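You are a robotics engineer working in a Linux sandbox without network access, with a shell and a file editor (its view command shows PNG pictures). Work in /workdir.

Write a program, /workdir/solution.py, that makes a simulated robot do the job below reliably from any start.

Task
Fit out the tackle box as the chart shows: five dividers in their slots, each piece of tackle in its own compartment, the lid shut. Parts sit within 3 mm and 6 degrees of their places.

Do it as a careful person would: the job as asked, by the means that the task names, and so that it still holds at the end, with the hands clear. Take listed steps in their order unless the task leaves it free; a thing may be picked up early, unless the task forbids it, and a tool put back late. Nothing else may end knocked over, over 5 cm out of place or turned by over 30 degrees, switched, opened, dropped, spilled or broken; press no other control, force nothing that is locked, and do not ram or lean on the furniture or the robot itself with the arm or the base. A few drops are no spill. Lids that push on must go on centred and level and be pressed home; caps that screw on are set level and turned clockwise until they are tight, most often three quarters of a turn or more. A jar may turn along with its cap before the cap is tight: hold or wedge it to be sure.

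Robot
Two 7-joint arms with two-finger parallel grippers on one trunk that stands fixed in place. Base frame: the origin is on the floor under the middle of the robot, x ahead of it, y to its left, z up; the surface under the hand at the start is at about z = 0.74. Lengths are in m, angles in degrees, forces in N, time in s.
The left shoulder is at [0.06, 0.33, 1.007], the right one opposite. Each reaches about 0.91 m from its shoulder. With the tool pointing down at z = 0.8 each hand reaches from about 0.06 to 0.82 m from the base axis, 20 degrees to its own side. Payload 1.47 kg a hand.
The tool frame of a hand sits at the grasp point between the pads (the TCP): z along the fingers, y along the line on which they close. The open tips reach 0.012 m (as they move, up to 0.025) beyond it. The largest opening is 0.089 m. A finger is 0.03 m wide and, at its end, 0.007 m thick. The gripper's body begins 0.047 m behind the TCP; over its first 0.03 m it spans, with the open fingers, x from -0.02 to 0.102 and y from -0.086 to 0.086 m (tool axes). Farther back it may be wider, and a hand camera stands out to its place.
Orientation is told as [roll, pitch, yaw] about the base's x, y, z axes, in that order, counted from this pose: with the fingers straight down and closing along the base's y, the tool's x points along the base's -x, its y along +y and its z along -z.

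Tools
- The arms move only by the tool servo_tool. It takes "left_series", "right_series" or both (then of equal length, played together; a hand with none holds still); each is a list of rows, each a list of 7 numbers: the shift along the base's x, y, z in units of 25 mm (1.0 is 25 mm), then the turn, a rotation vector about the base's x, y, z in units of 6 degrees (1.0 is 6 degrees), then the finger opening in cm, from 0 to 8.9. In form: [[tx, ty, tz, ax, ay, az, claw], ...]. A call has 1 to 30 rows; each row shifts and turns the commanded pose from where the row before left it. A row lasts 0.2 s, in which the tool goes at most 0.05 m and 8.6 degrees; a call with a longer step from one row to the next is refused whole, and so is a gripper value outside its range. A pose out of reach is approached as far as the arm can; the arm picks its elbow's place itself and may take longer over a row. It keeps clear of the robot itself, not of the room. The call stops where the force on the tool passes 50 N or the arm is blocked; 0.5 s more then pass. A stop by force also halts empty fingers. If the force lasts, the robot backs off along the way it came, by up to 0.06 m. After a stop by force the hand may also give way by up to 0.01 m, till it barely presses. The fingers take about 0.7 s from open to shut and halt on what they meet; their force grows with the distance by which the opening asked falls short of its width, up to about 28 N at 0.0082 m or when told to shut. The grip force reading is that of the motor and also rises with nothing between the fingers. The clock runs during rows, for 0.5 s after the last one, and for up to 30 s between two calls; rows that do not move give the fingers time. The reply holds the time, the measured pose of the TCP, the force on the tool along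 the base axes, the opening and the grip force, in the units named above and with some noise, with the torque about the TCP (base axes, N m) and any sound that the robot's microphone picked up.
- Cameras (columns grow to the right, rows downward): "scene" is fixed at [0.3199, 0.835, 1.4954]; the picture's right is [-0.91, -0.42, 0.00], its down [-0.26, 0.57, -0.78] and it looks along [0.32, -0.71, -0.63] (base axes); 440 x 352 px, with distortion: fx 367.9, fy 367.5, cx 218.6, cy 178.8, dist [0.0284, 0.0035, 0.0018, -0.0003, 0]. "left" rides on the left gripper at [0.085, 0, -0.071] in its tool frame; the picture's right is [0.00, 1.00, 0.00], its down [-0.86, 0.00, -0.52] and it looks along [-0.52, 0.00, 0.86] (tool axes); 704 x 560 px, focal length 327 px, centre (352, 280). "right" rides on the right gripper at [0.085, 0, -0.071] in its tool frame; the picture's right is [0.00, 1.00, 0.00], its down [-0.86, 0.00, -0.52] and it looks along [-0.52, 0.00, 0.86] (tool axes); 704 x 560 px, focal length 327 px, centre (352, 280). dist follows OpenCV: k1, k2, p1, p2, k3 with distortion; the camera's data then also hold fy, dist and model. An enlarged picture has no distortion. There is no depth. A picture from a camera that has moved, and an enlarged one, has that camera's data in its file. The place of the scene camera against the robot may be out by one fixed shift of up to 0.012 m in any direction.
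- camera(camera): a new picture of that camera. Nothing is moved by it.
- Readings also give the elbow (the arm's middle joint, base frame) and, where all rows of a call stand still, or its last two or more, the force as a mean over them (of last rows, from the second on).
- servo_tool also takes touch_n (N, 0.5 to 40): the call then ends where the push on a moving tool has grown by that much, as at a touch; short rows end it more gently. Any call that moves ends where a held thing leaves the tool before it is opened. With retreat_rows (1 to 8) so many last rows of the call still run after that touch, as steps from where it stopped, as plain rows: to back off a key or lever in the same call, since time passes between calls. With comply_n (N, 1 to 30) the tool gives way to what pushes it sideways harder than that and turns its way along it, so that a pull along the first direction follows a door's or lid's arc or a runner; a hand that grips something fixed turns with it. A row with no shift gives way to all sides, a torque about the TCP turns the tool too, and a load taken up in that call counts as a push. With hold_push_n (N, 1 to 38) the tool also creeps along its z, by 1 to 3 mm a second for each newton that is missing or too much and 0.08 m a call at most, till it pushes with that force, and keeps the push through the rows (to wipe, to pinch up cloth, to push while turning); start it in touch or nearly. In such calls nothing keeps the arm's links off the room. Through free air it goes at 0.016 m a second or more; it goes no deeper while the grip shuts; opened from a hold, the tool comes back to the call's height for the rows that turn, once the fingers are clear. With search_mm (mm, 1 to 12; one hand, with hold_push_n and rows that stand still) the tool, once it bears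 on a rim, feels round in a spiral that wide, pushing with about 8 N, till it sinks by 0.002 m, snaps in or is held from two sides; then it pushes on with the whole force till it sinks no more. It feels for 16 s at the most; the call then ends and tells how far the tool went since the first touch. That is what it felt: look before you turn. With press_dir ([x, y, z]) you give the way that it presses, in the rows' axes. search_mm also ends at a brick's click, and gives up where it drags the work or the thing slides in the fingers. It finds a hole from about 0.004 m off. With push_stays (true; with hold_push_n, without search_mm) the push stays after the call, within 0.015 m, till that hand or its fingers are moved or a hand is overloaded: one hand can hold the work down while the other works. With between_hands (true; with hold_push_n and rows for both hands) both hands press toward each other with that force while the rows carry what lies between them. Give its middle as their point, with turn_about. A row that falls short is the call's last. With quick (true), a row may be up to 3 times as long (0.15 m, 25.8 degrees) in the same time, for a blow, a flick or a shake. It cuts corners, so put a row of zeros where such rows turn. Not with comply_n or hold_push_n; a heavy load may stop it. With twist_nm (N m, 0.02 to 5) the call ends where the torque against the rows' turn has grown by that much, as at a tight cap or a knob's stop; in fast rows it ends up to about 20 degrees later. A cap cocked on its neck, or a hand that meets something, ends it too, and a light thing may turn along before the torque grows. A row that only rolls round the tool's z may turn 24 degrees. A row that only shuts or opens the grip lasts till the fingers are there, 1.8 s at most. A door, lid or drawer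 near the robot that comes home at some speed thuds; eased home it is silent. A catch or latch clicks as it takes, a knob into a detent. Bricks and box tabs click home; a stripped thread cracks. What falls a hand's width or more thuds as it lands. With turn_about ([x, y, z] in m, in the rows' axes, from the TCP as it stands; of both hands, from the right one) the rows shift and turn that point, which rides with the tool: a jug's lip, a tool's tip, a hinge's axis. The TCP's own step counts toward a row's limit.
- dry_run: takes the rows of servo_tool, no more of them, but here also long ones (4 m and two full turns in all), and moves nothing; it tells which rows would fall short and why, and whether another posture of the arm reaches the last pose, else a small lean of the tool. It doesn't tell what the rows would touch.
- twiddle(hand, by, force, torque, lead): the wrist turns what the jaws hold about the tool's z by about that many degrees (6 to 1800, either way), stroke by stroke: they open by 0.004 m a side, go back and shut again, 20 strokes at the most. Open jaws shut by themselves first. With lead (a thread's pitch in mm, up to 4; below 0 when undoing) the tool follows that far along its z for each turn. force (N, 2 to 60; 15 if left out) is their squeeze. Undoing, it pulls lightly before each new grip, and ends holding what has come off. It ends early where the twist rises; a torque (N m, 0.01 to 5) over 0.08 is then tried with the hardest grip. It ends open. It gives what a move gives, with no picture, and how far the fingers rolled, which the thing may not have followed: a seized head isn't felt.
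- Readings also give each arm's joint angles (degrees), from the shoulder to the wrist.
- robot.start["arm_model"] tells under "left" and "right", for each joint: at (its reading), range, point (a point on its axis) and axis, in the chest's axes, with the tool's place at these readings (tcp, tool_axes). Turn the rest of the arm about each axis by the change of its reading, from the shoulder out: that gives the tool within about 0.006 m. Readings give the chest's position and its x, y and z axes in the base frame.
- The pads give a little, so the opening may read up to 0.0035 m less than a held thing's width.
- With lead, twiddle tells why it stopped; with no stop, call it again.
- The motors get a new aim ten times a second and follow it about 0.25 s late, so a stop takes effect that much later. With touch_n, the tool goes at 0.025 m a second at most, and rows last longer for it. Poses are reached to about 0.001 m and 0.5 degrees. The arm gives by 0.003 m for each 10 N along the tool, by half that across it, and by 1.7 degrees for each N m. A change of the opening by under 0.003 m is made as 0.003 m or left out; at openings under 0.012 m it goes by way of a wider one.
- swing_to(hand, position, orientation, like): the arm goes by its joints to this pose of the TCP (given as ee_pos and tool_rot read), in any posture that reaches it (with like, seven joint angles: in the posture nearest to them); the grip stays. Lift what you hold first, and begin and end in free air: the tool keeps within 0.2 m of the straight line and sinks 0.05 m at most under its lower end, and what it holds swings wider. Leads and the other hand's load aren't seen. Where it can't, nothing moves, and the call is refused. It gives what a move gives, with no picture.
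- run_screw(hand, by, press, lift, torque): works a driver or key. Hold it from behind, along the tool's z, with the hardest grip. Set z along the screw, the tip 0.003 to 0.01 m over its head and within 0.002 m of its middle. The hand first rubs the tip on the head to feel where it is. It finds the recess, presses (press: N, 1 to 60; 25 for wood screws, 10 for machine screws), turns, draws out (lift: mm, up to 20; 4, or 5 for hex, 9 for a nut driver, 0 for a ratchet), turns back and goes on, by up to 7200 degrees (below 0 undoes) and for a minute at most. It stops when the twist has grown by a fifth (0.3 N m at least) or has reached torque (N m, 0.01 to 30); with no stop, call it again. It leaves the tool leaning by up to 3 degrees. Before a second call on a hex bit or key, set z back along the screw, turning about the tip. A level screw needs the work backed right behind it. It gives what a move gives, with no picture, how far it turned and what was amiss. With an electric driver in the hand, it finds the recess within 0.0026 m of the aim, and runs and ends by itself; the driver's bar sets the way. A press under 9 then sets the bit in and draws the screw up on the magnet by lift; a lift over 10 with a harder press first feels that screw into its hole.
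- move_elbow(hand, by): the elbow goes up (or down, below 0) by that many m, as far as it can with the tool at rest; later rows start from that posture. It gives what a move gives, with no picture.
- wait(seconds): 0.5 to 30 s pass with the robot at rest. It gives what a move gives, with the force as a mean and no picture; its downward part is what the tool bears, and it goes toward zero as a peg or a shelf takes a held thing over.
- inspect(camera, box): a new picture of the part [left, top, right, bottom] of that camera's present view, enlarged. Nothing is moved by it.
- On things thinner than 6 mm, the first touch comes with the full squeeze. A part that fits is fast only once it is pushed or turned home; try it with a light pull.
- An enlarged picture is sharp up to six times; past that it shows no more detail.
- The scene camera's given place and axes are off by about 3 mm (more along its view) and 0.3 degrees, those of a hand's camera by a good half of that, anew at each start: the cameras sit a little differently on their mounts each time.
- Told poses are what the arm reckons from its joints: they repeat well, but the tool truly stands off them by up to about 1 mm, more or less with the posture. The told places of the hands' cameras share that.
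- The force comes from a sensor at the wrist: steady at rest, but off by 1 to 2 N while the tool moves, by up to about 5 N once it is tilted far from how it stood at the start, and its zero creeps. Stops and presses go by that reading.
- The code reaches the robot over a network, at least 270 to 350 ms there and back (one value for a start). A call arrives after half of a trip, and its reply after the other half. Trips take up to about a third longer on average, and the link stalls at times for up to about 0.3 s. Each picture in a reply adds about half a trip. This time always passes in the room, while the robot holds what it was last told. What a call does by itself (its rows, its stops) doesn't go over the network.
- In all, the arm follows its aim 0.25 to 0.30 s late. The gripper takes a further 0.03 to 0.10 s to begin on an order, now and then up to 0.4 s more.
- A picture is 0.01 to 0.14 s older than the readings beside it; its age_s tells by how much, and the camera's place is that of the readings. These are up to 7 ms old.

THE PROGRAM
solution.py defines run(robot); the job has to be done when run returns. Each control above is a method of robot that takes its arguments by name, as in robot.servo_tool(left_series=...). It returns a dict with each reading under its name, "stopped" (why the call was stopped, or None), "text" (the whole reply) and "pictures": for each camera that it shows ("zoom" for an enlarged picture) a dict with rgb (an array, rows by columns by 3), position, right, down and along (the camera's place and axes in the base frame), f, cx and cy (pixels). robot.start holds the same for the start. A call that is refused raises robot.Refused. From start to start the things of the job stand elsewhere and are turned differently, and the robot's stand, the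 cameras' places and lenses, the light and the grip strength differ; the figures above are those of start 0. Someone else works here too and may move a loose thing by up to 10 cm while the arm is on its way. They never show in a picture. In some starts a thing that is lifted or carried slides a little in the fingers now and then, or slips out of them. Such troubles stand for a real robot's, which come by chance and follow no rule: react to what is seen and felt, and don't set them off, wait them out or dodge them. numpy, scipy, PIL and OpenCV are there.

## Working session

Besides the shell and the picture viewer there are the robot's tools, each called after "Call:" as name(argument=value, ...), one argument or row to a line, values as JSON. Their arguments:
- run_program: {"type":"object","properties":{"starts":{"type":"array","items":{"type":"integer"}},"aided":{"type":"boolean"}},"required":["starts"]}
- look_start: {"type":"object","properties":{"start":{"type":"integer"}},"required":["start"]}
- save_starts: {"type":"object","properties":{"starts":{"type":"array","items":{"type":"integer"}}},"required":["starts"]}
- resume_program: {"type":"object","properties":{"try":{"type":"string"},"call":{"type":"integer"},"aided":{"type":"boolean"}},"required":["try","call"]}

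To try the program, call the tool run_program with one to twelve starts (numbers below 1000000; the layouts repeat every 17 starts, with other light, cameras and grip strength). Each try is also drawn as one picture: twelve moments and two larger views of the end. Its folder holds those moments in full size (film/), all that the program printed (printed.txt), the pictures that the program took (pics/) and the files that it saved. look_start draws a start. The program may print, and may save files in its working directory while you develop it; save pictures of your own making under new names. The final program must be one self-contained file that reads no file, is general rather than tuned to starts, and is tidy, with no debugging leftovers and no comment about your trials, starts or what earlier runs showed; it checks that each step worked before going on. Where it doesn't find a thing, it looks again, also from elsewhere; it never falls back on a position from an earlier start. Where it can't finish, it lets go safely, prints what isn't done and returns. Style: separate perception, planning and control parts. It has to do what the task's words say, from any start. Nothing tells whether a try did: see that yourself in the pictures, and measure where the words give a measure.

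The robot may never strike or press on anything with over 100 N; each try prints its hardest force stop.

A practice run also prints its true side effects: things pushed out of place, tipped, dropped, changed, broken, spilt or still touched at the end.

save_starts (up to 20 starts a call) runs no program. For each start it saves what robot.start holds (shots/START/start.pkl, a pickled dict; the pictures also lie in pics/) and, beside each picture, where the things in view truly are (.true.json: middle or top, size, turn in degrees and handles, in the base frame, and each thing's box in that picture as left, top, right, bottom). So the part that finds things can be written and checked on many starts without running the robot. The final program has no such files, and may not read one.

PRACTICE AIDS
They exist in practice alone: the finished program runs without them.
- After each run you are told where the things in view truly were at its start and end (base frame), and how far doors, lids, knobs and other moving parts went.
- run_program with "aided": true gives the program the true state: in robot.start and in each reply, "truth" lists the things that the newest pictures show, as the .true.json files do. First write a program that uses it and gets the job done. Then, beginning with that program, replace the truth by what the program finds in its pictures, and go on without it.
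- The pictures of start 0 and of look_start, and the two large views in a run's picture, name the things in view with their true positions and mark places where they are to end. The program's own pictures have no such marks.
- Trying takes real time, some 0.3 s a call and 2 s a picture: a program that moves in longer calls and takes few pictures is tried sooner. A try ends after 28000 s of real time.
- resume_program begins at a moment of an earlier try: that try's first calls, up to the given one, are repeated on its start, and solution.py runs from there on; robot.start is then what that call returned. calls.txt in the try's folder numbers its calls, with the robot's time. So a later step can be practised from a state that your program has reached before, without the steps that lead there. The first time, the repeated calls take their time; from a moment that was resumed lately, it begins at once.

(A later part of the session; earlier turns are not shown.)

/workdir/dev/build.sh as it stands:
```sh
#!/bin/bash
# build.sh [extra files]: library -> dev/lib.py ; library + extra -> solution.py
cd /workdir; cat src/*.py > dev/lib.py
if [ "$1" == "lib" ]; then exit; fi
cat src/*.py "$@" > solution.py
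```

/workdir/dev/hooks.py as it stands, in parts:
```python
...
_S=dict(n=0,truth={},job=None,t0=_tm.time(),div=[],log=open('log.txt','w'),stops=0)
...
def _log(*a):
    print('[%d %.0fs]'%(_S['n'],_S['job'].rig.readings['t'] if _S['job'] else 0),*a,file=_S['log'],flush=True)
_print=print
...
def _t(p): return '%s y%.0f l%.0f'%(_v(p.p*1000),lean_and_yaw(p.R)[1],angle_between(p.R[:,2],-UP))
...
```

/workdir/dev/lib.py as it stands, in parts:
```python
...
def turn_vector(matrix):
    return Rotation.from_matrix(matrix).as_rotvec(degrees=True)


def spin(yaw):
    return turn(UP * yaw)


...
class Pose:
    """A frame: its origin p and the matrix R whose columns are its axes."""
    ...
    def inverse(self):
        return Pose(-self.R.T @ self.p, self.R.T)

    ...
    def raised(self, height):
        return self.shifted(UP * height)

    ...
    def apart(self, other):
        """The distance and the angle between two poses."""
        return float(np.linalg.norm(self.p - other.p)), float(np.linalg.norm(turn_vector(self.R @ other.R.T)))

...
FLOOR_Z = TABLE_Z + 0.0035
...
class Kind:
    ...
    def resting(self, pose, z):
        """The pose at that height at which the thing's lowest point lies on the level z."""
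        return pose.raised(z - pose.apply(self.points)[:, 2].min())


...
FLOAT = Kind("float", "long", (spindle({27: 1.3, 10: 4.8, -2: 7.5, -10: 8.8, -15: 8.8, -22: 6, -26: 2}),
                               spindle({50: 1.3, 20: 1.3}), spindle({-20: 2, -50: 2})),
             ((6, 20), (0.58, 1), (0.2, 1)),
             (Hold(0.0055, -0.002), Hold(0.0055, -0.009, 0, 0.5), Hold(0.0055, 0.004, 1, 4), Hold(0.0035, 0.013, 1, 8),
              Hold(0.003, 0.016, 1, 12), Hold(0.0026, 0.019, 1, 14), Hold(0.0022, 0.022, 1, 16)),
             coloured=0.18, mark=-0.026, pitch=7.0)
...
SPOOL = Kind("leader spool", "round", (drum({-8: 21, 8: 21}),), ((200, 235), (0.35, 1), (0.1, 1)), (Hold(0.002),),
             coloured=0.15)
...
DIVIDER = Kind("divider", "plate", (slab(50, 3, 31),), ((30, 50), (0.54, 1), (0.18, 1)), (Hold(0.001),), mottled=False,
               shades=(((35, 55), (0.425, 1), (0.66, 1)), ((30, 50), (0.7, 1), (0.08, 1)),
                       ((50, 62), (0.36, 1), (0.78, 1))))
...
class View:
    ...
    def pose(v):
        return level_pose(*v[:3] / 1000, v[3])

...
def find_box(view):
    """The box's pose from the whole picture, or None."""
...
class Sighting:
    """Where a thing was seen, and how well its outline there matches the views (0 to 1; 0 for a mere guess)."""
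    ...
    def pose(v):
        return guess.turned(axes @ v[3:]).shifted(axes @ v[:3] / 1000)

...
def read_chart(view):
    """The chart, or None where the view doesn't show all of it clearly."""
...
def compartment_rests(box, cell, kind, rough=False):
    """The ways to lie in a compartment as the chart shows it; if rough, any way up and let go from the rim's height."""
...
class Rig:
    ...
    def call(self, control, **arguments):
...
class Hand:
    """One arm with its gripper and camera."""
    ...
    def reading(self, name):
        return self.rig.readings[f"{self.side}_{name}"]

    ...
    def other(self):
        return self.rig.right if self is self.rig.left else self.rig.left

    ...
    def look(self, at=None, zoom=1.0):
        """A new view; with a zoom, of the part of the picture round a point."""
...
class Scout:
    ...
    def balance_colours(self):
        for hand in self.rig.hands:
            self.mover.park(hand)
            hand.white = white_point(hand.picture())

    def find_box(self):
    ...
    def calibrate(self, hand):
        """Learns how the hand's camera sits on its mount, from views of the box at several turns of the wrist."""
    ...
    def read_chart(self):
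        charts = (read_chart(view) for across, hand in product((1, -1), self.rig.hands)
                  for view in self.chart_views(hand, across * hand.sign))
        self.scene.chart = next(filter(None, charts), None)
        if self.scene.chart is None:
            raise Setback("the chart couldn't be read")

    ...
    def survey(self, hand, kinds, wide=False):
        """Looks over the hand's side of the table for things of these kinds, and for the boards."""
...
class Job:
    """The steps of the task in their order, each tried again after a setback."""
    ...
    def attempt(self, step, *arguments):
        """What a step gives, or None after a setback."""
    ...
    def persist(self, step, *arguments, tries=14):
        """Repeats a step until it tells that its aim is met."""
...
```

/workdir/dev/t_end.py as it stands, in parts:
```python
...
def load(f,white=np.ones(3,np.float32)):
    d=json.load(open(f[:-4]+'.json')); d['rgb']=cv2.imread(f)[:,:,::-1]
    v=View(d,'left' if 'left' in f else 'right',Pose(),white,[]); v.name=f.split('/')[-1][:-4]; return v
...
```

View /tmp/v2.png

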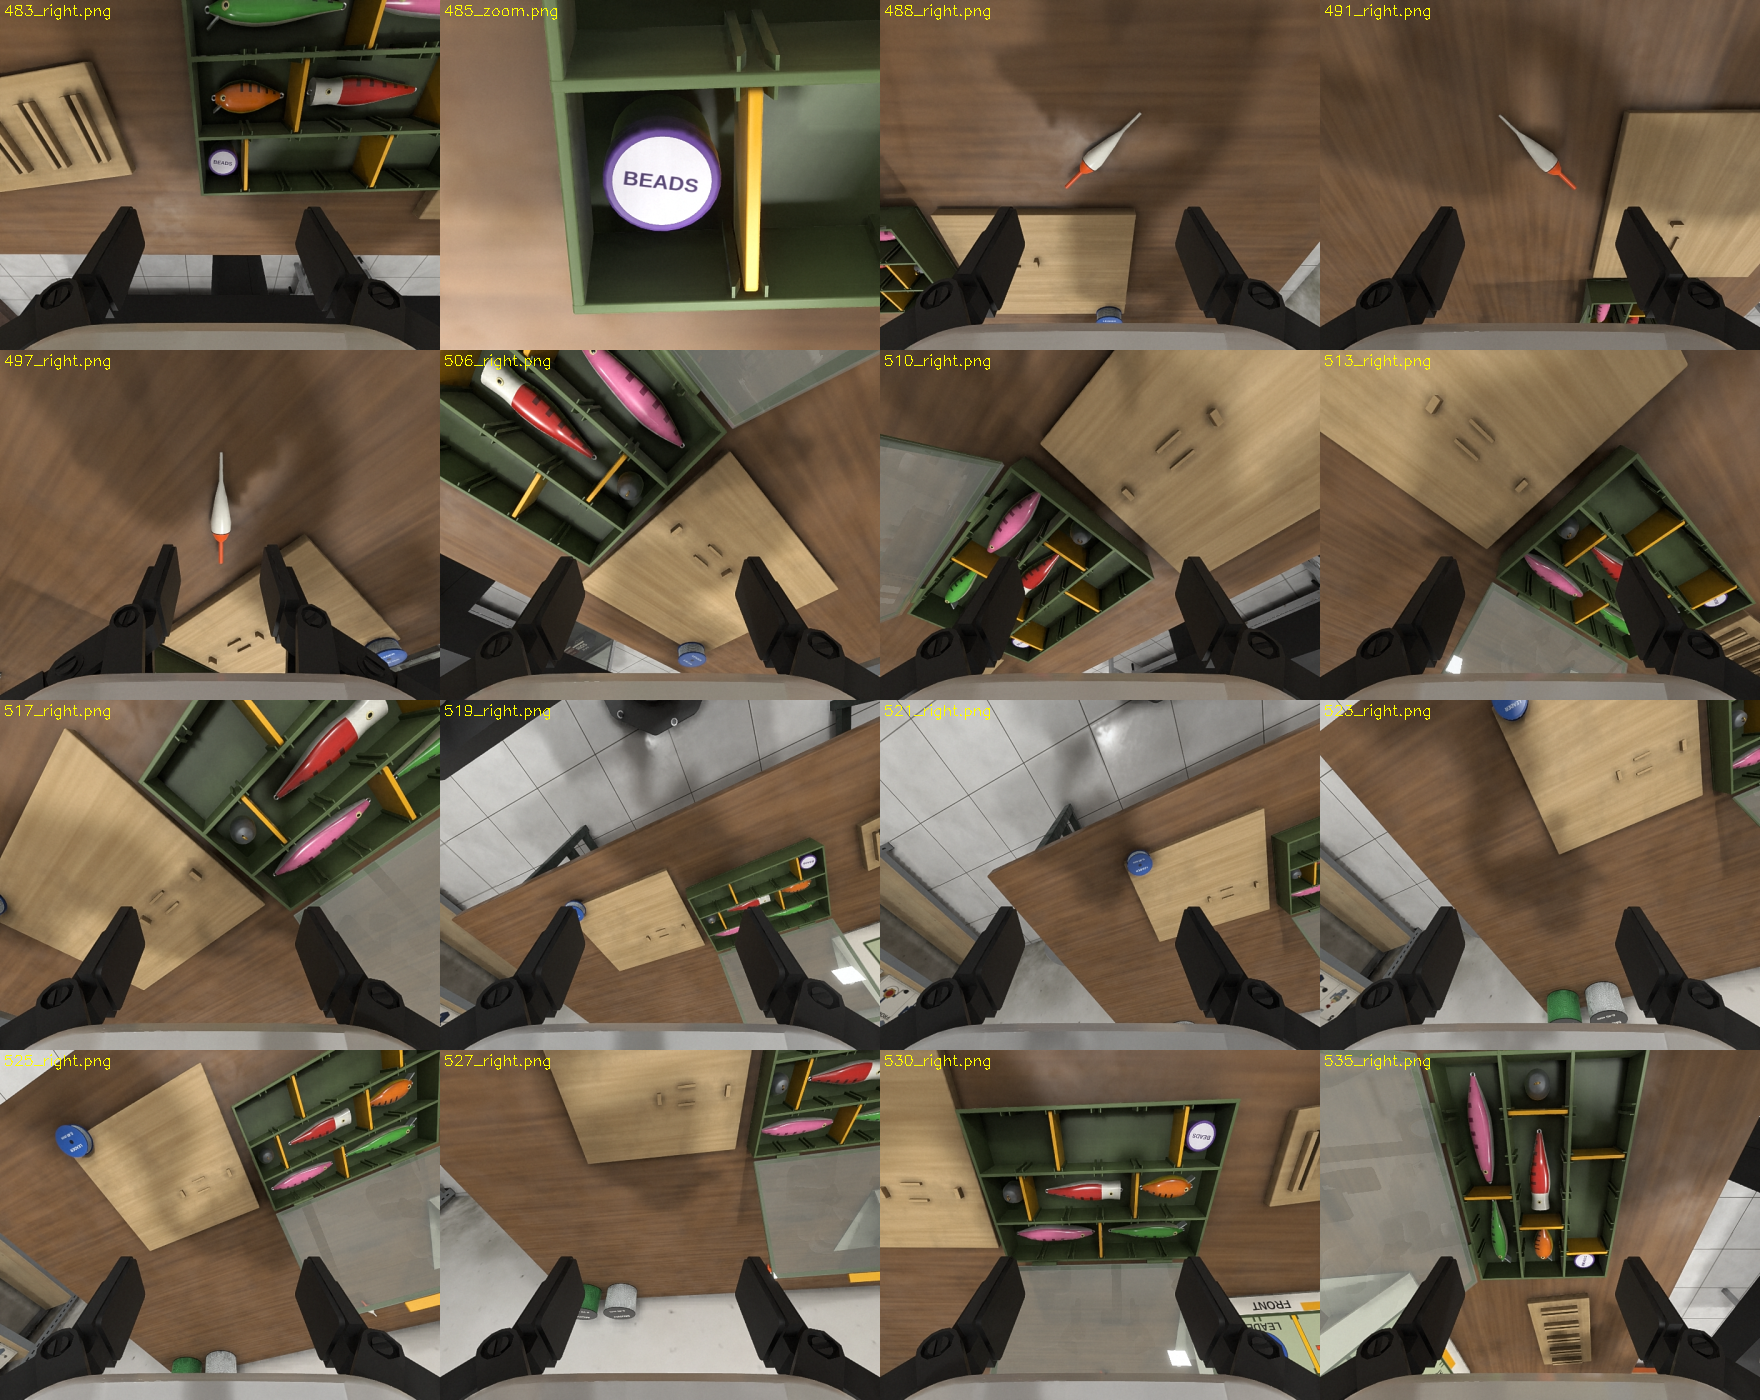

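```bash
cd /workdir; ls -t dev/x*.py | head -5; cat dev/x46.py; echo ------; cat dev/x45.py
```

```text
dev/x48.py
dev/x47.py
dev/x46.py
dev/x45.py
dev/x44.py

_S['keep']=False
def _main(job):
    sc=job.scene
    job.scout.balance_colours(); job.scout.find_box(); job.scout.calibrate(job.rig.left); job.scout.read_chart(); job.scout.calibrate(job.rig.right)
    sc.seated=set(sc.chart.slots)
    for k,c in sc.chart.compartments.items():
        sc.things.append(Sighting(k,compartment_rests(sc.box,c,k)[0].pose.raised(0) if k.form!='long' else k.resting(sc.box@Pose(c.middle,spin(90*c.head)),FLOOR_Z),0.0 if k is SINKER else 0.8))
    job.persist(job.pack,SINKER,False)
------

def run(robot):
    job=Job(robot); hand=job.rig.right
    call=job.rig.call
    def c(control,**a):
        r=call(control,**a); print(control,r['right_ee_pos'],r['right_finger_gap'],r['right_grip_force'],r['right_ft_force']); return r
    job.rig.call=c
    hand.load=Load(CRANK,Pose(),0.0213); hand.asked_gap=0.0
    job.handler.let_go(hand,0.0235,0.0095)
    hand.grip(0.06); hand.look()
```

```bash
cd /workdir; cat dev/x48.py; cat > dev/x49.py <<'E'

_S['keep']=False
STEP=0.04
def _main(job):
    sc=job.scene
    job.scout.balance_colours(); job.scout.find_box(); job.scout.calibrate(job.rig.left); job.scout.read_chart(); job.scout.calibrate(job.rig.right)
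    sc.seated=set(sc.chart.slots)
    for k,c in sc.chart.compartments.items():
        if k not in (FLOAT,SPOOL):
            sc.things.append(Sighting(k,compartment_rests(sc.box,c,k)[0].pose.raised(0) if k.form!='long' else k.resting(sc.box@Pose(c.middle,spin(90*c.head)),FLOOR_Z),0.8))
    job.scout.survey(job.rig.right,[FLOAT,SPOOL])
    job.attempt(job.pack,FLOAT,False)
    for cam in ('scene','right'):
        _print([(t['name'],t['centre']) for t in job.rig.call('camera',camera=cam).get('truth') or [] if 'float' in t['name']])
_pl=Hand.play
def _p(self,poses,gaps,**o):
    a=self.pose; r=_pl(self,poses,gaps,**o)
    if self.load is not None: _print('play',len(poses),_t(a),'->',_t(self.pose),self.gap,r and r[:200])
    return r
Hand.play=_p
def _verdict(job): pass
E
dev/build.sh dev/hooks.py dev/x49.py
```

```text
def run(robot):
    rig=Rig(robot); _S['job']=job=Job(robot); hand=job.rig.left
    r=robot.start
    _print(r['text'][:700])
    T=[]
    for cam in ('left','right','scene'):
        T+=robot.camera(camera=cam).get('truth') or []
    seen=set()
    for t in T:
        if ('divider' in t['name'] or 'tackle box'==t['name']) and str(t['centre']) not in seen:
            seen.add(str(t['centre'])); _print({k:v for k,v in t.items() if k in('name','centre','yaw','tilt')})
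    tip=hand.pose.apply([0,0,0.03])
    _S['keep']=False
    hand.look(tip,3.0); hand.other.look(tip,6.0)
```

Call:
resume_program(
  try="064_start475",
  call=439,
  aided=true,
)

```text
start 475: the program ran to its end; ended at 913 s after 55 calls; force stops 0; side effects: none; picture: runs/071_start475/film.png
truly, at the start (base frame, m): tackle box middle [0.593, -0.033, 0.758], turned -89.0 degrees; yellow divider middle [0.534, 0.339, 0.767], turned -80.0 degrees; yellow divider middle [0.54, 0.299, 0.767], turned -80.0 degrees; yellow divider middle [0.547, 0.26, 0.767], turned -80.0 degrees; yellow divider middle [0.554, 0.22, 0.767], turned -80.0 degrees; yellow divider middle [0.561, 0.181, 0.767], turned -80.0 degrees; green minnow lure middle [0.689, -0.442, 0.748], turned 4.0 degrees; pink pencil lure middle [0.54, -0.235, 0.76], turned -90.0 degrees; orange crank lure middle [0.53, -0.354, 0.76], turned -90.0 degrees; red popper lure middle [0.615, -0.212, 0.762], turned -117.0 degrees; bell sinker middle [0.583, -0.355, 0.763], turned -90.0 degrees; purple bead tub middle [0.459, -0.088, 0.751], turned 39.0 degrees; white float middle [0.749, -0.36, 0.748], turned 135.0 degrees; blue leader spool middle [0.459, -0.374, 0.76], turned -92.0 degrees; divider board middle [0.547, 0.26, 0.75], turned -80.0 degrees; tackle box lid middle [0.727, -0.03, 0.847], turned to 125.0 degrees (shut 0.0, open 125.0)
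truly, at the end (base frame, m): tackle box middle [0.592, -0.037, 0.758], turned -88.0 degrees; yellow divider middle [0.536, 0.037, 0.759], turned -87.0 degrees; yellow divider middle [0.591, 0.001, 0.759], turned -88.0 degrees; yellow divider middle [0.646, -0.035, 0.759], turned 92.0 degrees; yellow divider middle [0.54, -0.076, 0.759], turned -87.0 degrees; yellow divider middle [0.595, -0.112, 0.759], turned 92.0 degrees; green minnow lure middle [0.644, 0.023, 0.752], turned -89.0 degrees; pink pencil lure middle [0.649, -0.092, 0.752], turned -88.0 degrees; orange crank lure middle [0.588, 0.038, 0.752], turned -88.0 degrees; red popper lure middle [0.593, -0.054, 0.752], turned -89.0 degrees; purple bead tub middle [0.535, 0.056, 0.755], turned -97.0 degrees; white float middle [0.739, -0.19, 0.748], turned 3.0 degrees; blue leader spool middle [0.459, -0.374, 0.76], turned -92.0 degrees; tackle board middle [0.565, -0.285, 0.75], turned -90.0 degrees; divider board middle [0.548, 0.253, 0.75], turned -81.0 degrees
truly, parts that move: tackle box lid turns from 0 (shut) to 125 (open) degrees: 125 at the start, 125 to 125 on the way, 125 at the end
play 6 748,-359,768 y135 l0 -> 748,-359,823 y135 l0 0.018 None
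play 21 748,-359,823 y135 l0 -> 629,-167,849 y-148 l0 0.0 stopped in row 12 (right hand): the held thing left the tool; the commanded pose is now the measured one
[50] Setback: the float slipped out.
[('white float', [0.739, -0.19, 0.748])]
[('white float', [0.739, -0.19, 0.748])]
[55] Not done: the float; the leader spool; the lid.
calls 55 t 912.4 real 284
```

```bash
cd /workdir; grep -n "LANE_\|RIB\|SLOT_\|^BOX_\|^RIM_Z\|^FLOOR_Z\|WALL" src/b_models.py; grep -n "def rib_blocks" -A12 src/b_models.py; grep -n "def divider_seat" -A5 src/b_models.py;  grep -n "def wall_blocks" -A12 src/b_models.py; grep -h ENTRY runs/06[6-9]*/log.txt runs/070*/log.txt | cut -c1-260
```

```text
11:BOX_HALF = np.array([0.0825, 0.116])
12:BOX_HEIGHT = 0.036
13:WALL = 0.003
15:LANE_PITCH = (2 * BOX_HALF[0] - WALL) / LANES
16:SLOT_PITCH = 2 * (BOX_HALF[1] - WALL) / (SLOTS + 1)
17:RIM_Z = TABLE_Z + BOX_HEIGHT
18:FLOOR_Z = TABLE_Z + 0.0035
23:    return (lane - (LANES - 1) / 2) * LANE_PITCH
28:    return ((SLOTS + 1) / 2 - slot) * SLOT_PITCH
113:    spans = [((middle - WALL / 2, -y, -BOX_HEIGHT), (middle + WALL / 2, y, 0))
115:    spans += [((-x, side * y, -BOX_HEIGHT), (x, side * (y - WALL), 0)) for side in (-1, 1)]
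119:def rib_blocks(box):
120-    """The pairs of ribs that form the slots."""
121-    return [Block(box @ Pose(np.array([x, y, -BOX_HEIGHT / 2 - 0.001])), np.array([0.0045, 0.004, BOX_HEIGHT / 2]))
122-            for x, y in grid(lane_x(np.arange(LANES + 1) - 0.5), slot_y(np.arange(1, SLOTS + 1)))]
123-
124-
125-LID_OPEN = 125.0
126-HINGE = np.array([0.084, 0.0, 0.001])
127-LID_LENGTH, TAB_END = 0.167, 0.180
128-
129-
130-def lid_frame(box, angle):
131-    """The lid's frame: the origin on the hinge, the lid along -x."""
303:def divider_seat(box, lane, slot):
304-    return box @ Pose(np.array([lane_x(lane), slot_y(slot), FLOOR_Z - RIM_Z + DIVIDER.half[2]]))
305-
111:def wall_blocks(box):
112-    x, y = BOX_HALF
113-    spans = [((middle - WALL / 2, -y, -BOX_HEIGHT), (middle + WALL / 2, y, 0))
114-             for middle in lane_x(np.arange(LANES + 1) - 0.5)]
115-    spans += [((-x, side * y, -BOX_HEIGHT), (x, side * (y - WALL), 0)) for side in (-1, 1)]
116-    return [Block.spanning(low, high, box) for low, high in spans]
117-
118-
119-def rib_blocks(box):
120-    """The pairs of ribs that form the slots."""
121-    return [Block(box @ Pose(np.array([x, y, -BOX_HEIGHT / 2 - 0.001])), np.array([0.0045, 0.004, BOX_HEIGHT / 2]))
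122-            for x, y in grid(lane_x(np.arange(LANES + 1) - 0.5), slot_y(np.arange(1, SLOTS + 1)))]
123-
[59 148s] ENTRY stopped in row 25 (left hand): the force div in box [ -0.9 -75.1 -16.1] [  0.3  -0.2 180. ] F [ 0.3 -0.1  0.1] T [0.0, 0.02, -0.01] tool 624,-92,784 y0 l9
[80 182s] ENTRY None div in box [-54.2 -38.1 -16. ] [-0.1 -0.2 -0.1] F [ 0.2 -0.3  0.9] T [0.07, 0.04, -0.01] tool 569,-55,783 y-179 l0
[101 220s] ENTRY None div in box [ 53.2  -0.  -16.6] [  -0.3    0.  -179.9] F [ 0.2 -0.8  0.1] T [0.12, 0.01, 0.02] tool 675,-17,784 y-0 l9
[122 254s] ENTRY None div in box [ -1.1  38.1 -16.9] [ 0.  -0.1  0.2] F [-0.  -0.5  0.8] T [0.08, 0.02, 0.0] tool 620,20,783 y-179 l0
[141 284s] ENTRY stopped in row 26 (left hand): the force div in box [-55.4  74.5 -16.5] [0.1 0.1 0.1] F [ 0.1 -0.9  0.9] T [0.15, -0.01, -0.04] tool 565,56,783 y-178 l0
[59 135s] ENTRY None div in box [ -0.4 -75.5 -16.1] [-0.2 -0.1  0.1] F [ 0.  -0.8  1.6] T [0.02, -0.02, 0.01] tool 621,-6,783 y172 l0
[78 163s] ENTRY None div in box [-53.7 -37.6 -16.3] [-0.  -0.2 -0.4] F [-0.6 -0.3  1.8] T [0.05, -0.08, 0.0] tool 574,38,783 y172 l1
[99 198s] ENTRY None div in box [ 53.3   0.4 -17.5] [   0.3    0.3 -179.6] F [ 0.  -0.8  1.7] T [0.14, 0.0, 0.04] tool 686,59,784 y-10 l1
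[120 231s] ENTRY None div in box [  0.1  36.9 -16.2] [ 0.1 -0.3 -0.1] F [-0.9 -1.2  0.2] T [0.13, -0.02, 0.0] tool 638,103,783 y172 l0
[139 261s] ENTRY None div in box [-54.8  74.5 -15.9] [-0.2  0.1 -0.2] F [-1.6 -0.3  2.4] T [0.12, -0.01, 0.01] tool 588,146,783 y172 l0grep: runs/070*/log.txt: No such file or directory
```

```bash
cd /workdir; cat > dev/x50.py <<'E'

_S['limit']=260; _S['keep']=False
_mv=Hand.move
def _m2(self,*g,**k):
    r=_mv(self,*g,**k)
    if self.load is not None and self.load.kind is DIVIDER and k.get('touch_n') in (6,12,14) and k.get('step')==0.005:
        sc=_S['job'].scene; d=sc.box.inverse()@self.pose@self.load.pose
        _log('ENTRY',k['touch_n'],r and r[:18],'div in box',(d.p*1000).round(1),(turn_vector(d.R if d.R[0,0]>0 else d.R@spin(180))).round(1),'F',(np.array(self.reading('ft_force'))@sc.box.R).round(1),'T',self.reading('ft_torque'),'tool',_t(self.pose))
        if r and d.p[2]>-0.013:
            _S['caught']=_S.get('caught',0)+1
            self.look(); self.other.look((self.pose@self.load.pose).p,6.0)
    return r
Hand.move=_m2
def _main(job):
    job.persist(job.get_ready,tries=3); b=job.scene.box
    for slot in sorted(job.scene.chart.slots, key=lambda slot: -slot[1]):
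        job.persist(job.fit_divider, slot)
    _print('seated',len(job.scene.seated),'caught',_S.get('caught',0),'box moved',job.scene.box.apart(b))
def _verdict(job): pass
Job.finish=lambda s:None
E
dev/build.sh dev/hooks.py dev/x50.py
```

```text
(no output)
```

Call:
run_program(
  starts=[462,467,472,456,457,458,459,460,461,463],
  aided=true,
)

```text
start 462: the program ran to its end; ended at 380 s after 217 calls; force stops 0; side effects: none; picture: runs/072_start462/film.png
truly, at the start (base frame, m): tackle box middle [0.54, 0.051, 0.758], turned -77.0 degrees; yellow divider middle [0.514, 0.399, 0.767], turned -85.0 degrees; yellow divider middle [0.518, 0.359, 0.767], turned -85.0 degrees; yellow divider middle [0.521, 0.319, 0.767], turned -85.0 degrees; yellow divider middle [0.524, 0.279, 0.767], turned -85.0 degrees; yellow divider middle [0.528, 0.239, 0.767], turned -85.0 degrees; green minnow lure middle [0.646, -0.149, 0.748], turned -78.0 degrees; pink pencil lure middle [0.49, -0.185, 0.76], turned -90.0 degrees; orange crank lure middle [0.48, -0.304, 0.76], turned -90.0 degrees; red popper lure middle [0.414, -0.217, 0.76], turned -168.0 degrees; bell sinker middle [0.533, -0.305, 0.763], turned -90.0 degrees; purple bead tub middle [0.655, -0.228, 0.751], turned 74.0 degrees; white float middle [0.372, -0.096, 0.748], turned 59.0 degrees; blue leader spool middle [0.633, -0.306, 0.757], turned 167.0 degrees; tackle box lid middle [0.671, 0.08, 0.847], turned to 125.0 degrees (shut 0.0, open 125.0); divider board middle [0.521, 0.319, 0.75], turned -85.0 degrees
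truly, at the end (base frame, m): tackle box middle [0.531, 0.053, 0.758], turned -80.0 degrees; yellow divider middle [0.466, 0.118, 0.759], turned -81.0 degrees; yellow divider middle [0.525, 0.09, 0.759], turned -81.0 degrees; yellow divider middle [0.584, 0.062, 0.759], turned 100.0 degrees; yellow divider middle [0.484, 0.006, 0.759], turned -81.0 degrees; yellow divider middle [0.544, -0.022, 0.759], turned -81.0 degrees; green minnow lure middle [0.646, -0.149, 0.748], turned -78.0 degrees; pink pencil lure middle [0.49, -0.185, 0.76], turned -90.0 degrees; orange crank lure middle [0.48, -0.304, 0.76], turned -90.0 degrees; red popper lure middle [0.414, -0.217, 0.76], turned -168.0 degrees; bell sinker middle [0.533, -0.305, 0.763], turned -90.0 degrees; white float middle [0.372, -0.096, 0.748], turned 59.0 degrees; tackle box lid middle [0.664, 0.075, 0.847], turned to 125.0 degrees (shut 0.0, open 125.0); tackle board middle [0.515, -0.235, 0.75], turned -90.0 degrees; divider board middle [0.521, 0.324, 0.75], turned -86.0 degrees; chart middle [0.802, 0.389, 0.873], turned -88.0 degrees
truly, parts that move: tackle box lid turns from 0 (shut) to 125 (open) degrees: 125 at the start, 125 to 125 on the way, 125 at the end
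[86] Setback: the divider didn't go in.
[90] set down divider 400,29,757
[192] Setback: the divider slipped out.
seated 5 caught 4 box moved (0.010413416749091065, 3.6832758369407426)
calls 217 t 377.7 real 281

start 467: the program ran to its end; ended at 286 s after 145 calls; force stops 0; side effects: none; picture: runs/072_start467/film.png
truly, at the start (base frame, m): tackle box middle [0.623, -0.016, 0.758], turned -89.0 degrees; yellow divider middle [0.603, 0.299, 0.767], turned -91.0 degrees; yellow divider middle [0.603, 0.259, 0.767], turned -91.0 degrees; yellow divider middle [0.603, 0.219, 0.767], turned -91.0 degrees; yellow divider middle [0.602, 0.179, 0.767], turned -91.0 degrees; yellow divider middle [0.602, 0.139, 0.767], turned -91.0 degrees; green minnow lure middle [0.513, -0.265, 0.76], turned -79.0 degrees; pink pencil lure middle [0.59, -0.285, 0.76], turned -90.0 degrees; orange crank lure middle [0.58, -0.404, 0.76], turned -90.0 degrees; red popper lure middle [0.479, -0.083, 0.748], turned 19.0 degrees; bell sinker middle [0.633, -0.405, 0.763], turned -90.0 degrees; purple bead tub middle [0.463, -0.46, 0.751], turned 123.0 degrees; white float middle [0.697, -0.477, 0.748], turned -146.0 degrees; blue leader spool middle [0.764, -0.367, 0.748], turned 70.0 degrees; tackle board middle [0.615, -0.335, 0.75], turned -90.0 degrees; divider board middle [0.603, 0.219, 0.75], turned -91.0 degrees
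truly, at the end (base frame, m): tackle box middle [0.623, -0.018, 0.758], turned -88.0 degrees; yellow divider middle [0.566, 0.055, 0.759], turned -87.0 degrees; yellow divider middle [0.621, 0.02, 0.759], turned -87.0 degrees; yellow divider middle [0.677, -0.015, 0.759], turned 93.0 degrees; yellow divider middle [0.571, -0.058, 0.759], turned -87.0 degrees; yellow divider middle [0.626, -0.094, 0.759], turned 92.0 degrees; green minnow lure middle [0.513, -0.265, 0.76], turned -79.0 degrees; pink pencil lure middle [0.59, -0.285, 0.76], turned -90.0 degrees; red popper lure middle [0.479, -0.083, 0.748], turned 19.0 degrees; divider board middle [0.603, 0.214, 0.75], turned -90.0 degrees; tackle board middle [0.615, -0.335, 0.75], turned -90.0 degrees; tackle box lid middle [0.757, -0.012, 0.847], turned to 125.0 degrees (shut 0.0, open 125.0); chart middle [0.909, 0.301, 0.873], turned -77.0 degrees
truly, parts that move: tackle box lid turns from 0 (shut) to 125 (open) degrees: 125 at the start, 125 to 125 on the way, 125 at the end
seated 5 caught 0 box moved (0.004558776833253719, 1.6521856430519362)
calls 145 t 284.2 real 224

start 472: the program ran to its end; ended at 301 s after 169 calls; force stops 0; side effects: none; picture: runs/072_start472/film.png
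truly, at the start (base frame, m): tackle box middle [0.635, 0.07, 0.758], turned -99.0 degrees; yellow divider middle [0.624, 0.396, 0.767], turned -89.0 degrees; yellow divider middle [0.624, 0.356, 0.767], turned -89.0 degrees; yellow divider middle [0.625, 0.316, 0.767], turned -89.0 degrees; yellow divider middle [0.625, 0.276, 0.767], turned -89.0 degrees; yellow divider middle [0.625, 0.236, 0.767], turned -89.0 degrees; green minnow lure middle [0.473, -0.232, 0.748], turned -120.0 degrees; pink pencil lure middle [0.588, -0.162, 0.76], turned -89.0 degrees; orange crank lure middle [0.579, -0.281, 0.76], turned -89.0 degrees; red popper lure middle [0.456, -0.044, 0.748], turned 119.0 degrees; bell sinker middle [0.632, -0.281, 0.763], turned -89.0 degrees; purple bead tub middle [0.702, -0.224, 0.763], turned -108.0 degrees; white float middle [0.709, -0.352, 0.748], turned -145.0 degrees; blue leader spool middle [0.518, -0.333, 0.758], turned 172.0 degrees; tackle board middle [0.614, -0.212, 0.75], turned -89.0 degrees; divider board middle [0.625, 0.316, 0.75], turned -89.0 degrees
truly, at the end (base frame, m): tackle box middle [0.629, 0.066, 0.758], turned -92.0 degrees; yellow divider middle [0.578, 0.144, 0.759], turned -91.0 degrees; yellow divider middle [0.63, 0.104, 0.759], turned -92.0 degrees; yellow divider middle [0.683, 0.064, 0.759], turned 87.0 degrees; yellow divider middle [0.573, 0.031, 0.759], turned -92.0 degrees; yellow divider middle [0.626, -0.009, 0.759], turned -92.0 degrees; green minnow lure middle [0.473, -0.232, 0.748], turned -120.0 degrees; pink pencil lure middle [0.588, -0.162, 0.76], turned -89.0 degrees; orange crank lure middle [0.579, -0.281, 0.76], turned -89.0 degrees; red popper lure middle [0.456, -0.044, 0.748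], turned 119.0 degrees; divider board middle [0.625, 0.303, 0.75], turned -87.0 degrees; tackle board middle [0.614, -0.212, 0.75], turned -89.0 degrees; tackle box lid middle [0.763, 0.061, 0.847], turned to 125.0 degrees (shut 0.0, open 125.0); chart middle [0.882, 0.393, 0.873], turned -82.0 degrees
truly, parts that move: tackle box lid turns from 0 (shut) to 125 (open) degrees: 125 at the start, 125 to 125 on the way, 125 at the end
seated 5 caught 3 box moved (0.007281108974281638, 7.121182648688159)
calls 169 t 299.8 real 263

start 456: the program ran to its end; ended at 281 s after 145 calls; force stops 0; side effects: none; picture: runs/072_start456/film.png
truly, at the start (base frame, m): tackle box middle [0.541, 0.023, 0.758], turned -83.0 degrees; yellow divider middle [0.538, 0.349, 0.767], turned -96.0 degrees; yellow divider middle [0.534, 0.309, 0.767], turned -96.0 degrees; yellow divider middle [0.53, 0.269, 0.767], turned -96.0 degrees; yellow divider middle [0.526, 0.229, 0.767], turned -96.0 degrees; yellow divider middle [0.522, 0.19, 0.767], turned -96.0 degrees; green minnow lure middle [0.621, -0.241, 0.76], turned 101.0 degrees; pink pencil lure middle [0.49, -0.235, 0.76], turned -90.0 degrees; orange crank lure middle [0.48, -0.354, 0.76], turned -90.0 degrees; red popper lure middle [0.372, -0.103, 0.748], turned 8.0 degrees; bell sinker middle [0.533, -0.355, 0.763], turned -90.0 degrees; purple bead tub middle [0.656, -0.33, 0.751], turned 122.0 degrees; white float middle [0.471, -0.47, 0.748], turned 83.0 degrees; blue leader spool middle [0.691, -0.153, 0.748], turned -3.0 degrees; tackle box lid middle [0.675, 0.038, 0.847], turned to 125.0 degrees (shut 0.0, open 125.0); divider board middle [0.53, 0.269, 0.75], turned -96.0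 degrees
truly, at the end (base frame, m): tackle box middle [0.537, 0.025, 0.758], turned -83.0 degrees; yellow divider middle [0.475, 0.093, 0.759], turned -83.0 degrees; yellow divider middle [0.533, 0.062, 0.759], turned -84.0 degrees; yellow divider middle [0.591, 0.031, 0.759], turned 97.0 degrees; yellow divider middle [0.488, -0.019, 0.759], turned -83.0 degrees; yellow divider middle [0.546, -0.051, 0.759], turned -83.0 degrees; green minnow lure middle [0.621, -0.241, 0.76], turned 101.0 degrees; pink pencil lure middle [0.49, -0.235, 0.76], turned -90.0 degrees; red popper lure middle [0.372, -0.103, 0.748], turned 8.0 degrees; purple bead tub middle [0.656, -0.33, 0.751], turned 122.0 degrees; blue leader spool middle [0.691, -0.153, 0.748], turned -3.0 degrees; tackle box lid middle [0.671, 0.04, 0.847], turned to 125.0 degrees (shut 0.0, open 125.0); divider board middle [0.53, 0.271, 0.75], turned -97.0 degrees; tackle board middle [0.515, -0.285, 0.75], turned -90.0 degrees; chart middle [0.802, 0.357, 0.873], turned -87.0 degrees
truly, parts that move: tackle box lid turns from 0 (shut) to 125 (open) degrees: 125 at the start, 125 to 125 on the way, 125 at the end
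seated 5 caught 0 box moved (0.004936642638040322, 0.12317393389586569)
calls 145 t 278.6 real 241

start 457: the program ran to its end; ended at 403 s after 213 calls; force stops 0; side effects: none; picture: runs/072_start457/film.png
truly, at the start (base frame, m): tackle box middle [0.631, -0.041, 0.758], turned -110.0 degrees; yellow divider middle [0.615, 0.3, 0.767], turned -90.0 degrees; yellow divider middle [0.615, 0.26, 0.767], turned -90.0 degrees; yellow divider middle [0.615, 0.22, 0.767], turned -90.0 degrees; yellow divider middle [0.615, 0.18, 0.767], turned -90.0 degrees; yellow divider middle [0.615, 0.14, 0.767], turned -90.0 degrees; green minnow lure middle [0.479, -0.428, 0.748], turned -90.0 degrees; pink pencil lure middle [0.59, -0.285, 0.76], turned -90.0 degrees; orange crank lure middle [0.58, -0.404, 0.76], turned -90.0 degrees; red popper lure middle [0.746, -0.366, 0.748], turned 95.0 degrees; bell sinker middle [0.633, -0.405, 0.763], turned -90.0 degrees; purple bead tub middle [0.464, -0.145, 0.751], turned -125.0 degrees; white float middle [0.776, -0.233, 0.748], turned -29.0 degrees; blue leader spool middle [0.53, -0.335, 0.76], turned -128.0 degrees; divider board middle [0.615, 0.22, 0.75], turned -90.0 degrees; tackle board middle [0.615, -0.335, 0.75], turned -90.0 degrees
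truly, at the end (base frame, m): tackle box middle [0.629, -0.042, 0.758], turned -109.0 degrees; yellow divider middle [0.603, 0.047, 0.759], turned -108.0 degrees; yellow divider middle [0.641, -0.006, 0.759], turned -108.0 degrees; yellow divider middle [0.681, -0.06, 0.759], turned -109.0 degrees; yellow divider middle [0.567, -0.061, 0.759], turned -108.0 degrees; yellow divider middle [0.605, -0.114, 0.759], turned -108.0 degrees; green minnow lure middle [0.479, -0.428, 0.748], turned -90.0 degrees; pink pencil lure middle [0.59, -0.285, 0.76], turned -90.0 degrees; purple bead tub middle [0.464, -0.145, 0.751], turned -125.0 degrees; white float middle [0.776, -0.233, 0.748], turned -29.0 degrees; divider board middle [0.615, 0.216, 0.75], turned -91.0 degrees; tackle box lid middle [0.757, -0.085, 0.847], turned to 125.0 degrees (shut 0.0, open 125.0); tackle board middle [0.615, -0.335, 0.75], turned -90.0 degrees; chart middle [0.917, 0.304, 0.873], turned -87.0 degrees
truly, parts that move: tackle box lid turns from 0 (shut) to 125 (open) degrees: 125 at the start, 125 to 125 on the way, 125 at the end
[73] Setback: the divider slipped out.
[107] Setback: the divider slipped out.
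[132] set down divider 499,9,757
seated 5 caught 0 box moved (0.004831995981350727, 1.7031416021007098)
calls 213 t 401.3 real 291

start 458: the program ran to its end; ended at 293 s after 145 calls; force stops 0; side effects: none; picture: runs/072_start458/film.png
truly, at the start (base frame, m): tackle box middle [0.593, -0.033, 0.758], turned -89.0 degrees; yellow divider middle [0.534, 0.339, 0.767], turned -80.0 degrees; yellow divider middle [0.54, 0.299, 0.767], turned -80.0 degrees; yellow divider middle [0.547, 0.26, 0.767], turned -80.0 degrees; yellow divider middle [0.554, 0.22, 0.767], turned -80.0 degrees; yellow divider middle [0.561, 0.181, 0.767], turned -80.0 degrees; green minnow lure middle [0.689, -0.442, 0.748], turned 4.0 degrees; pink pencil lure middle [0.54, -0.235, 0.76], turned -90.0 degrees; orange crank lure middle [0.53, -0.354, 0.76], turned -90.0 degrees; red popper lure middle [0.615, -0.212, 0.762], turned -117.0 degrees; bell sinker middle [0.583, -0.355, 0.763], turned -90.0 degrees; purple bead tub middle [0.459, -0.088, 0.751], turned 39.0 degrees; white float middle [0.749, -0.36, 0.748], turned 135.0 degrees; blue leader spool middle [0.459, -0.374, 0.76], turned -92.0 degrees; divider board middle [0.547, 0.26, 0.75], turned -80.0 degrees; tackle box lid middle [0.727, -0.03, 0.847], turned to 125.0 degrees (shut 0.0, open 125.0)
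truly, at the end (base frame, m): tackle box middle [0.59, -0.034, 0.758], turned -87.0 degrees; yellow divider middle [0.532, 0.038, 0.759], turned -86.0 degrees; yellow divider middle [0.589, 0.004, 0.759], turned -86.0 degrees; yellow divider middle [0.644, -0.031, 0.759], turned 93.0 degrees; yellow divider middle [0.539, -0.075, 0.759], turned -86.0 degrees; yellow divider middle [0.594, -0.11, 0.759], turned -86.0 degrees; pink pencil lure middle [0.54, -0.235, 0.76], turned -90.0 degrees; orange crank lure middle [0.53, -0.354, 0.76], turned -90.0 degrees; red popper lure middle [0.615, -0.212, 0.762], turned -117.0 degrees; purple bead tub middle [0.459, -0.088, 0.751], turned 39.0 degrees; white float middle [0.749, -0.36, 0.748], turned 135.0 degrees; blue leader spool middle [0.459, -0.374, 0.76], turned -92.0 degrees; tackle board middle [0.565, -0.285, 0.75], turned -90.0 degrees; tackle box lid middle [0.725, -0.026, 0.847], turned to 125.0 degrees (shut 0.0, open 125.0); divider board middle [0.549, 0.25, 0.75], turned -79.0 degrees; chart middle [0.859, 0.319, 0.873], turned -83.0 degrees
truly, parts that move: tackle box lid turns from 0 (shut) to 125 (open) degrees: 125 at the start, 125 to 125 on the way, 125 at the end
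seated 5 caught 0 box moved (0.0029037774556803244, 2.942036390125237)
calls 145 t 291.0 real 227

start 459: the program ran to its end; ended at 307 s after 159 calls; force stops 0; side effects: none; picture: runs/072_start459/film.png
truly, at the start (base frame, m): tackle box middle [0.63, 0.005, 0.758], turned -94.0 degrees; yellow divider middle [0.643, 0.327, 0.767], turned -82.0 degrees; yellow divider middle [0.648, 0.287, 0.767], turned -82.0 degrees; yellow divider middle [0.654, 0.248, 0.767], turned -82.0 degrees; yellow divider middle [0.659, 0.208, 0.767], turned -82.0 degrees; yellow divider middle [0.665, 0.169, 0.767], turned -82.0 degrees; green minnow lure middle [0.466, -0.227, 0.749], turned -89.0 degrees; pink pencil lure middle [0.59, -0.235, 0.76], turned -90.0 degrees; orange crank lure middle [0.58, -0.354, 0.76], turned -90.0 degrees; red popper lure middle [0.588, -0.42, 0.748], turned -178.0 degrees; bell sinker middle [0.633, -0.355, 0.763], turned -90.0 degrees; purple bead tub middle [0.515, -0.374, 0.763], turned 89.0 degrees; white float middle [0.76, -0.193, 0.748], turned 115.0 degrees; blue leader spool middle [0.687, -0.174, 0.76], turned 151.0 degrees; tackle board middle [0.615, -0.285, 0.75], turned -90.0 degrees; divider board middle [0.654, 0.248, 0.75], turned -82.0 degrees
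truly, at the end (base frame, m): tackle box middle [0.63, 0.004, 0.758], turned -94.0 degrees; yellow divider middle [0.581, 0.083, 0.759], turned -93.0 degrees; yellow divider middle [0.632, 0.042, 0.759], turned -93.0 degrees; yellow divider middle [0.684, 0.001, 0.759], turned 86.0 degrees; yellow divider middle [0.574, -0.03, 0.759], turned -93.0 degrees; yellow divider middle [0.625, -0.071, 0.759], turned 86.0 degrees; green minnow lure middle [0.466, -0.227, 0.749], turned -89.0 degrees; pink pencil lure middle [0.59, -0.235, 0.76], turned -90.0 degrees; white float middle [0.76, -0.193, 0.748], turned 115.0 degrees; blue leader spool middle [0.687, -0.174, 0.76], turned 151.0 degrees; tackle board middle [0.615, -0.285, 0.75], turned -90.0 degrees; divider board middle [0.655, 0.242, 0.75], turned -81.0 degrees; tackle box lid middle [0.764, -0.004, 0.847], turned to 125.0 degrees (shut 0.0, open 125.0); chart middle [0.921, 0.333, 0.873], turned -104.0 degrees
truly, parts that move: tackle box lid turns from 0 (shut) to 125 (open) degrees: 125 at the start, 125 to 125 on the way, 125 at the end
[113] Setback: the divider slipped out.
seated 5 caught 0 box moved (0.0033315074317276172, 0.8644286987979992)
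calls 159 t 305.4 real 247

start 460: the program ran to its end; ended at 287 s after 147 calls; force stops 0; side effects: none; picture: runs/072_start460/film.png
truly, at the start (base frame, m): tackle box middle [0.592, -0.021, 0.758], turned -90.0 degrees; yellow divider middle [0.565, 0.3, 0.767], turned -90.0 degrees; yellow divider middle [0.565, 0.26, 0.767], turned -90.0 degrees; yellow divider middle [0.565, 0.22, 0.767], turned -90.0 degrees; yellow divider middle [0.565, 0.18, 0.767], turned -90.0 degrees; yellow divider middle [0.565, 0.14, 0.767], turned -90.0 degrees; green minnow lure middle [0.432, -0.373, 0.748], turned -76.0 degrees; pink pencil lure middle [0.54, -0.285, 0.76], turned -90.0 degrees; orange crank lure middle [0.53, -0.404, 0.76], turned -90.0 degrees; red popper lure middle [0.522, -0.494, 0.748], turned 38.0 degrees; bell sinker middle [0.583, -0.405, 0.763], turned -90.0 degrees; purple bead tub middle [0.405, -0.122, 0.751], turned -123.0 degrees; white float middle [0.703, -0.292, 0.749], turned -170.0 degrees; blue leader spool middle [0.68, -0.417, 0.758], turned 121.0 degrees; tackle board middle [0.565, -0.335, 0.75], turned -90.0 degrees; divider board middle [0.565, 0.22, 0.75], turned -90.0 degrees
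truly, at the end (base frame, m): tackle box middle [0.59, -0.023, 0.758], turned -90.0 degrees; yellow divider middle [0.535, 0.052, 0.759], turned -90.0 degrees; yellow divider middle [0.589, 0.015, 0.759], turned -89.0 degrees; yellow divider middle [0.644, -0.023, 0.759], turned 91.0 degrees; yellow divider middle [0.536, -0.061, 0.759], turned -90.0 degrees; yellow divider middle [0.59, -0.098, 0.759], turned -89.0 degrees; green minnow lure middle [0.432, -0.373, 0.748], turned -76.0 degrees; pink pencil lure middle [0.54, -0.285, 0.76], turned -90.0 degrees; orange crank lure middle [0.53, -0.404, 0.76], turned -90.0 degrees; red popper lure middle [0.522, -0.494, 0.748], turned 38.0 degrees; bell sinker middle [0.583, -0.405, 0.763], turned -90.0 degrees; purple bead tub middle [0.405, -0.122, 0.751], turned -123.0 degrees; blue leader spool middle [0.68, -0.417, 0.758], turned 121.0 degrees; divider board middle [0.565, 0.22, 0.75], turned -90.0 degrees; tackle box lid middle [0.724, -0.022, 0.847], turned to 125.0 degrees (shut 0.0, open 125.0); tackle board middle [0.565, -0.335, 0.75], turned -90.0 degrees
truly, parts that move: tackle box lid turns from 0 (shut) to 125 (open) degrees: 125 at the start, 125 to 125 on the way, 125 at the end
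[80] Setback: the divider slipped out.
seated 5 caught 1 box moved (0.004351825872331581, 0.9048522868747121)
calls 147 t 284.8 real 244

start 461: the program ran to its end; ended at 277 s after 145 calls; force stops 0; side effects: none; picture: runs/072_start461/film.png
truly, at the start (base frame, m): tackle box middle [0.518, 0.013, 0.758], turned -85.0 degrees; yellow divider middle [0.523, 0.347, 0.767], turned -101.0 degrees; yellow divider middle [0.515, 0.308, 0.767], turned -101.0 degrees; yellow divider middle [0.508, 0.269, 0.767], turned -101.0 degrees; yellow divider middle [0.5, 0.23, 0.767], turned -101.0 degrees; yellow divider middle [0.492, 0.19, 0.767], turned -101.0 degrees; green minnow lure middle [0.434, -0.44, 0.748], turned 11.0 degrees; pink pencil lure middle [0.49, -0.235, 0.76], turned -90.0 degrees; orange crank lure middle [0.48, -0.354, 0.76], turned -90.0 degrees; red popper lure middle [0.379, -0.087, 0.748], turned -86.0 degrees; bell sinker middle [0.533, -0.355, 0.763], turned -90.0 degrees; purple bead tub middle [0.43, -0.183, 0.763], turned -149.0 degrees; white float middle [0.671, -0.182, 0.748], turned 26.0 degrees; blue leader spool middle [0.598, -0.442, 0.748], turned -54.0 degrees; tackle board middle [0.515, -0.285, 0.75], turned -90.0 degrees; tackle box lid middle [0.652, 0.025, 0.847], turned to 125.0 degrees (shut 0.0, open 125.0)
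truly, at the end (base frame, m): tackle box middle [0.515, 0.009, 0.758], turned -83.0 degrees; yellow divider middle [0.453, 0.078, 0.759], turned -83.0 degrees; yellow divider middle [0.511, 0.047, 0.759], turned -82.0 degrees; yellow divider middle [0.569, 0.016, 0.759], turned 97.0 degrees; yellow divider middle [0.467, -0.035, 0.759], turned -83.0 degrees; yellow divider middle [0.524, -0.066, 0.759], turned -83.0 degrees; green minnow lure middle [0.434, -0.44, 0.748], turned 11.0 degrees; pink pencil lure middle [0.49, -0.235, 0.76], turned -90.0 degrees; orange crank lure middle [0.48, -0.354, 0.76], turned -90.0 degrees; red popper lure middle [0.379, -0.087, 0.748], turned -86.0 degrees; purple bead tub middle [0.43, -0.183, 0.763], turned -149.0 degrees; white float middle [0.671, -0.182, 0.748], turned 26.0 degrees; tackle board middle [0.515, -0.285, 0.75], turned -90.0 degrees; tackle box lid middle [0.649, 0.025, 0.847], turned to 125.0 degrees (shut 0.0, open 125.0); divider board middle [0.507, 0.267, 0.75], turned -101.0 degrees; chart middle [0.752, 0.372, 0.873], turned -91.0 degrees
truly, parts that move: tackle box lid turns from 0 (shut) to 125 (open) degrees: 125 at the start, 125 to 125 on the way, 125 at the end
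seated 5 caught 0 box moved (0.00537357014602548, 2.136334005367346)
calls 145 t 275.2 real 222

start 463: the program ran to its end; ended at 387 s after 214 calls; force stops 0; side effects: none; picture: runs/072_start463/film.png
truly, at the start (base frame, m): tackle box middle [0.533, 0.057, 0.758], turned -84.0 degrees; yellow divider middle [0.515, 0.396, 0.767], turned -103.0 degrees; yellow divider middle [0.506, 0.357, 0.767], turned -103.0 degrees; yellow divider middle [0.497, 0.318, 0.767], turned -103.0 degrees; yellow divider middle [0.488, 0.279, 0.767], turned -103.0 degrees; yellow divider middle [0.479, 0.24, 0.767], turned -103.0 degrees; green minnow lure middle [0.459, -0.401, 0.748], turned 147.0 degrees; pink pencil lure middle [0.49, -0.185, 0.76], turned -90.0 degrees; orange crank lure middle [0.48, -0.304, 0.76], turned -90.0 degrees; red popper lure middle [0.381, -0.097, 0.748], turned -162.0 degrees; bell sinker middle [0.533, -0.305, 0.763], turned -90.0 degrees; purple bead tub middle [0.585, -0.088, 0.753], turned -180.0 degrees; white float middle [0.589, -0.193, 0.76], turned -65.0 degrees; blue leader spool middle [0.663, -0.143, 0.748], turned -11.0 degrees; tackle board middle [0.515, -0.235, 0.75], turned -90.0 degrees; tackle box lid middle [0.667, 0.071, 0.847], turned to 125.0 degrees (shut 0.0, open 125.0)
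truly, at the end (base frame, m): tackle box middle [0.531, 0.059, 0.758], turned -81.0 degrees; yellow divider middle [0.466, 0.126, 0.759], turned -82.0 degrees; yellow divider middle [0.525, 0.097, 0.759], turned -82.0 degrees; yellow divider middle [0.584, 0.068, 0.759], turned 99.0 degrees; yellow divider middle [0.483, 0.014, 0.759], turned -82.0 degrees; yellow divider middle [0.542, -0.015, 0.759], turned -82.0 degrees; green minnow lure middle [0.459, -0.401, 0.748], turned 147.0 degrees; pink pencil lure middle [0.49, -0.185, 0.76], turned -90.0 degrees; orange crank lure middle [0.48, -0.304, 0.76], turned -90.0 degrees; red popper lure middle [0.381, -0.097, 0.748], turned -162.0 degrees; bell sinker middle [0.533, -0.305, 0.763], turned -90.0 degrees; purple bead tub middle [0.585, -0.088, 0.753], turned -180.0 degrees; white float middle [0.589, -0.193, 0.76], turned -65.0 degrees; blue leader spool middle [0.663, -0.143, 0.748], turned -11.0 degrees; tackle board middle [0.515, -0.235, 0.75], turned -90.0 degrees; tackle box lid middle [0.664, 0.08, 0.847], turned to 125.0 degrees (shut 0.0, open 125.0)
truly, parts that move: tackle box lid turns from 0 (shut) to 125 (open) degrees: 125 at the start, 125 to 125 on the way, 125 at the end
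[126] Setback: the divider didn't go in.
[131] set down divider 399,40,757
seated 5 caught 5 box moved (0.004722959311147984, 2.9234573933816694)
calls 214 t 385.4 real 291
```

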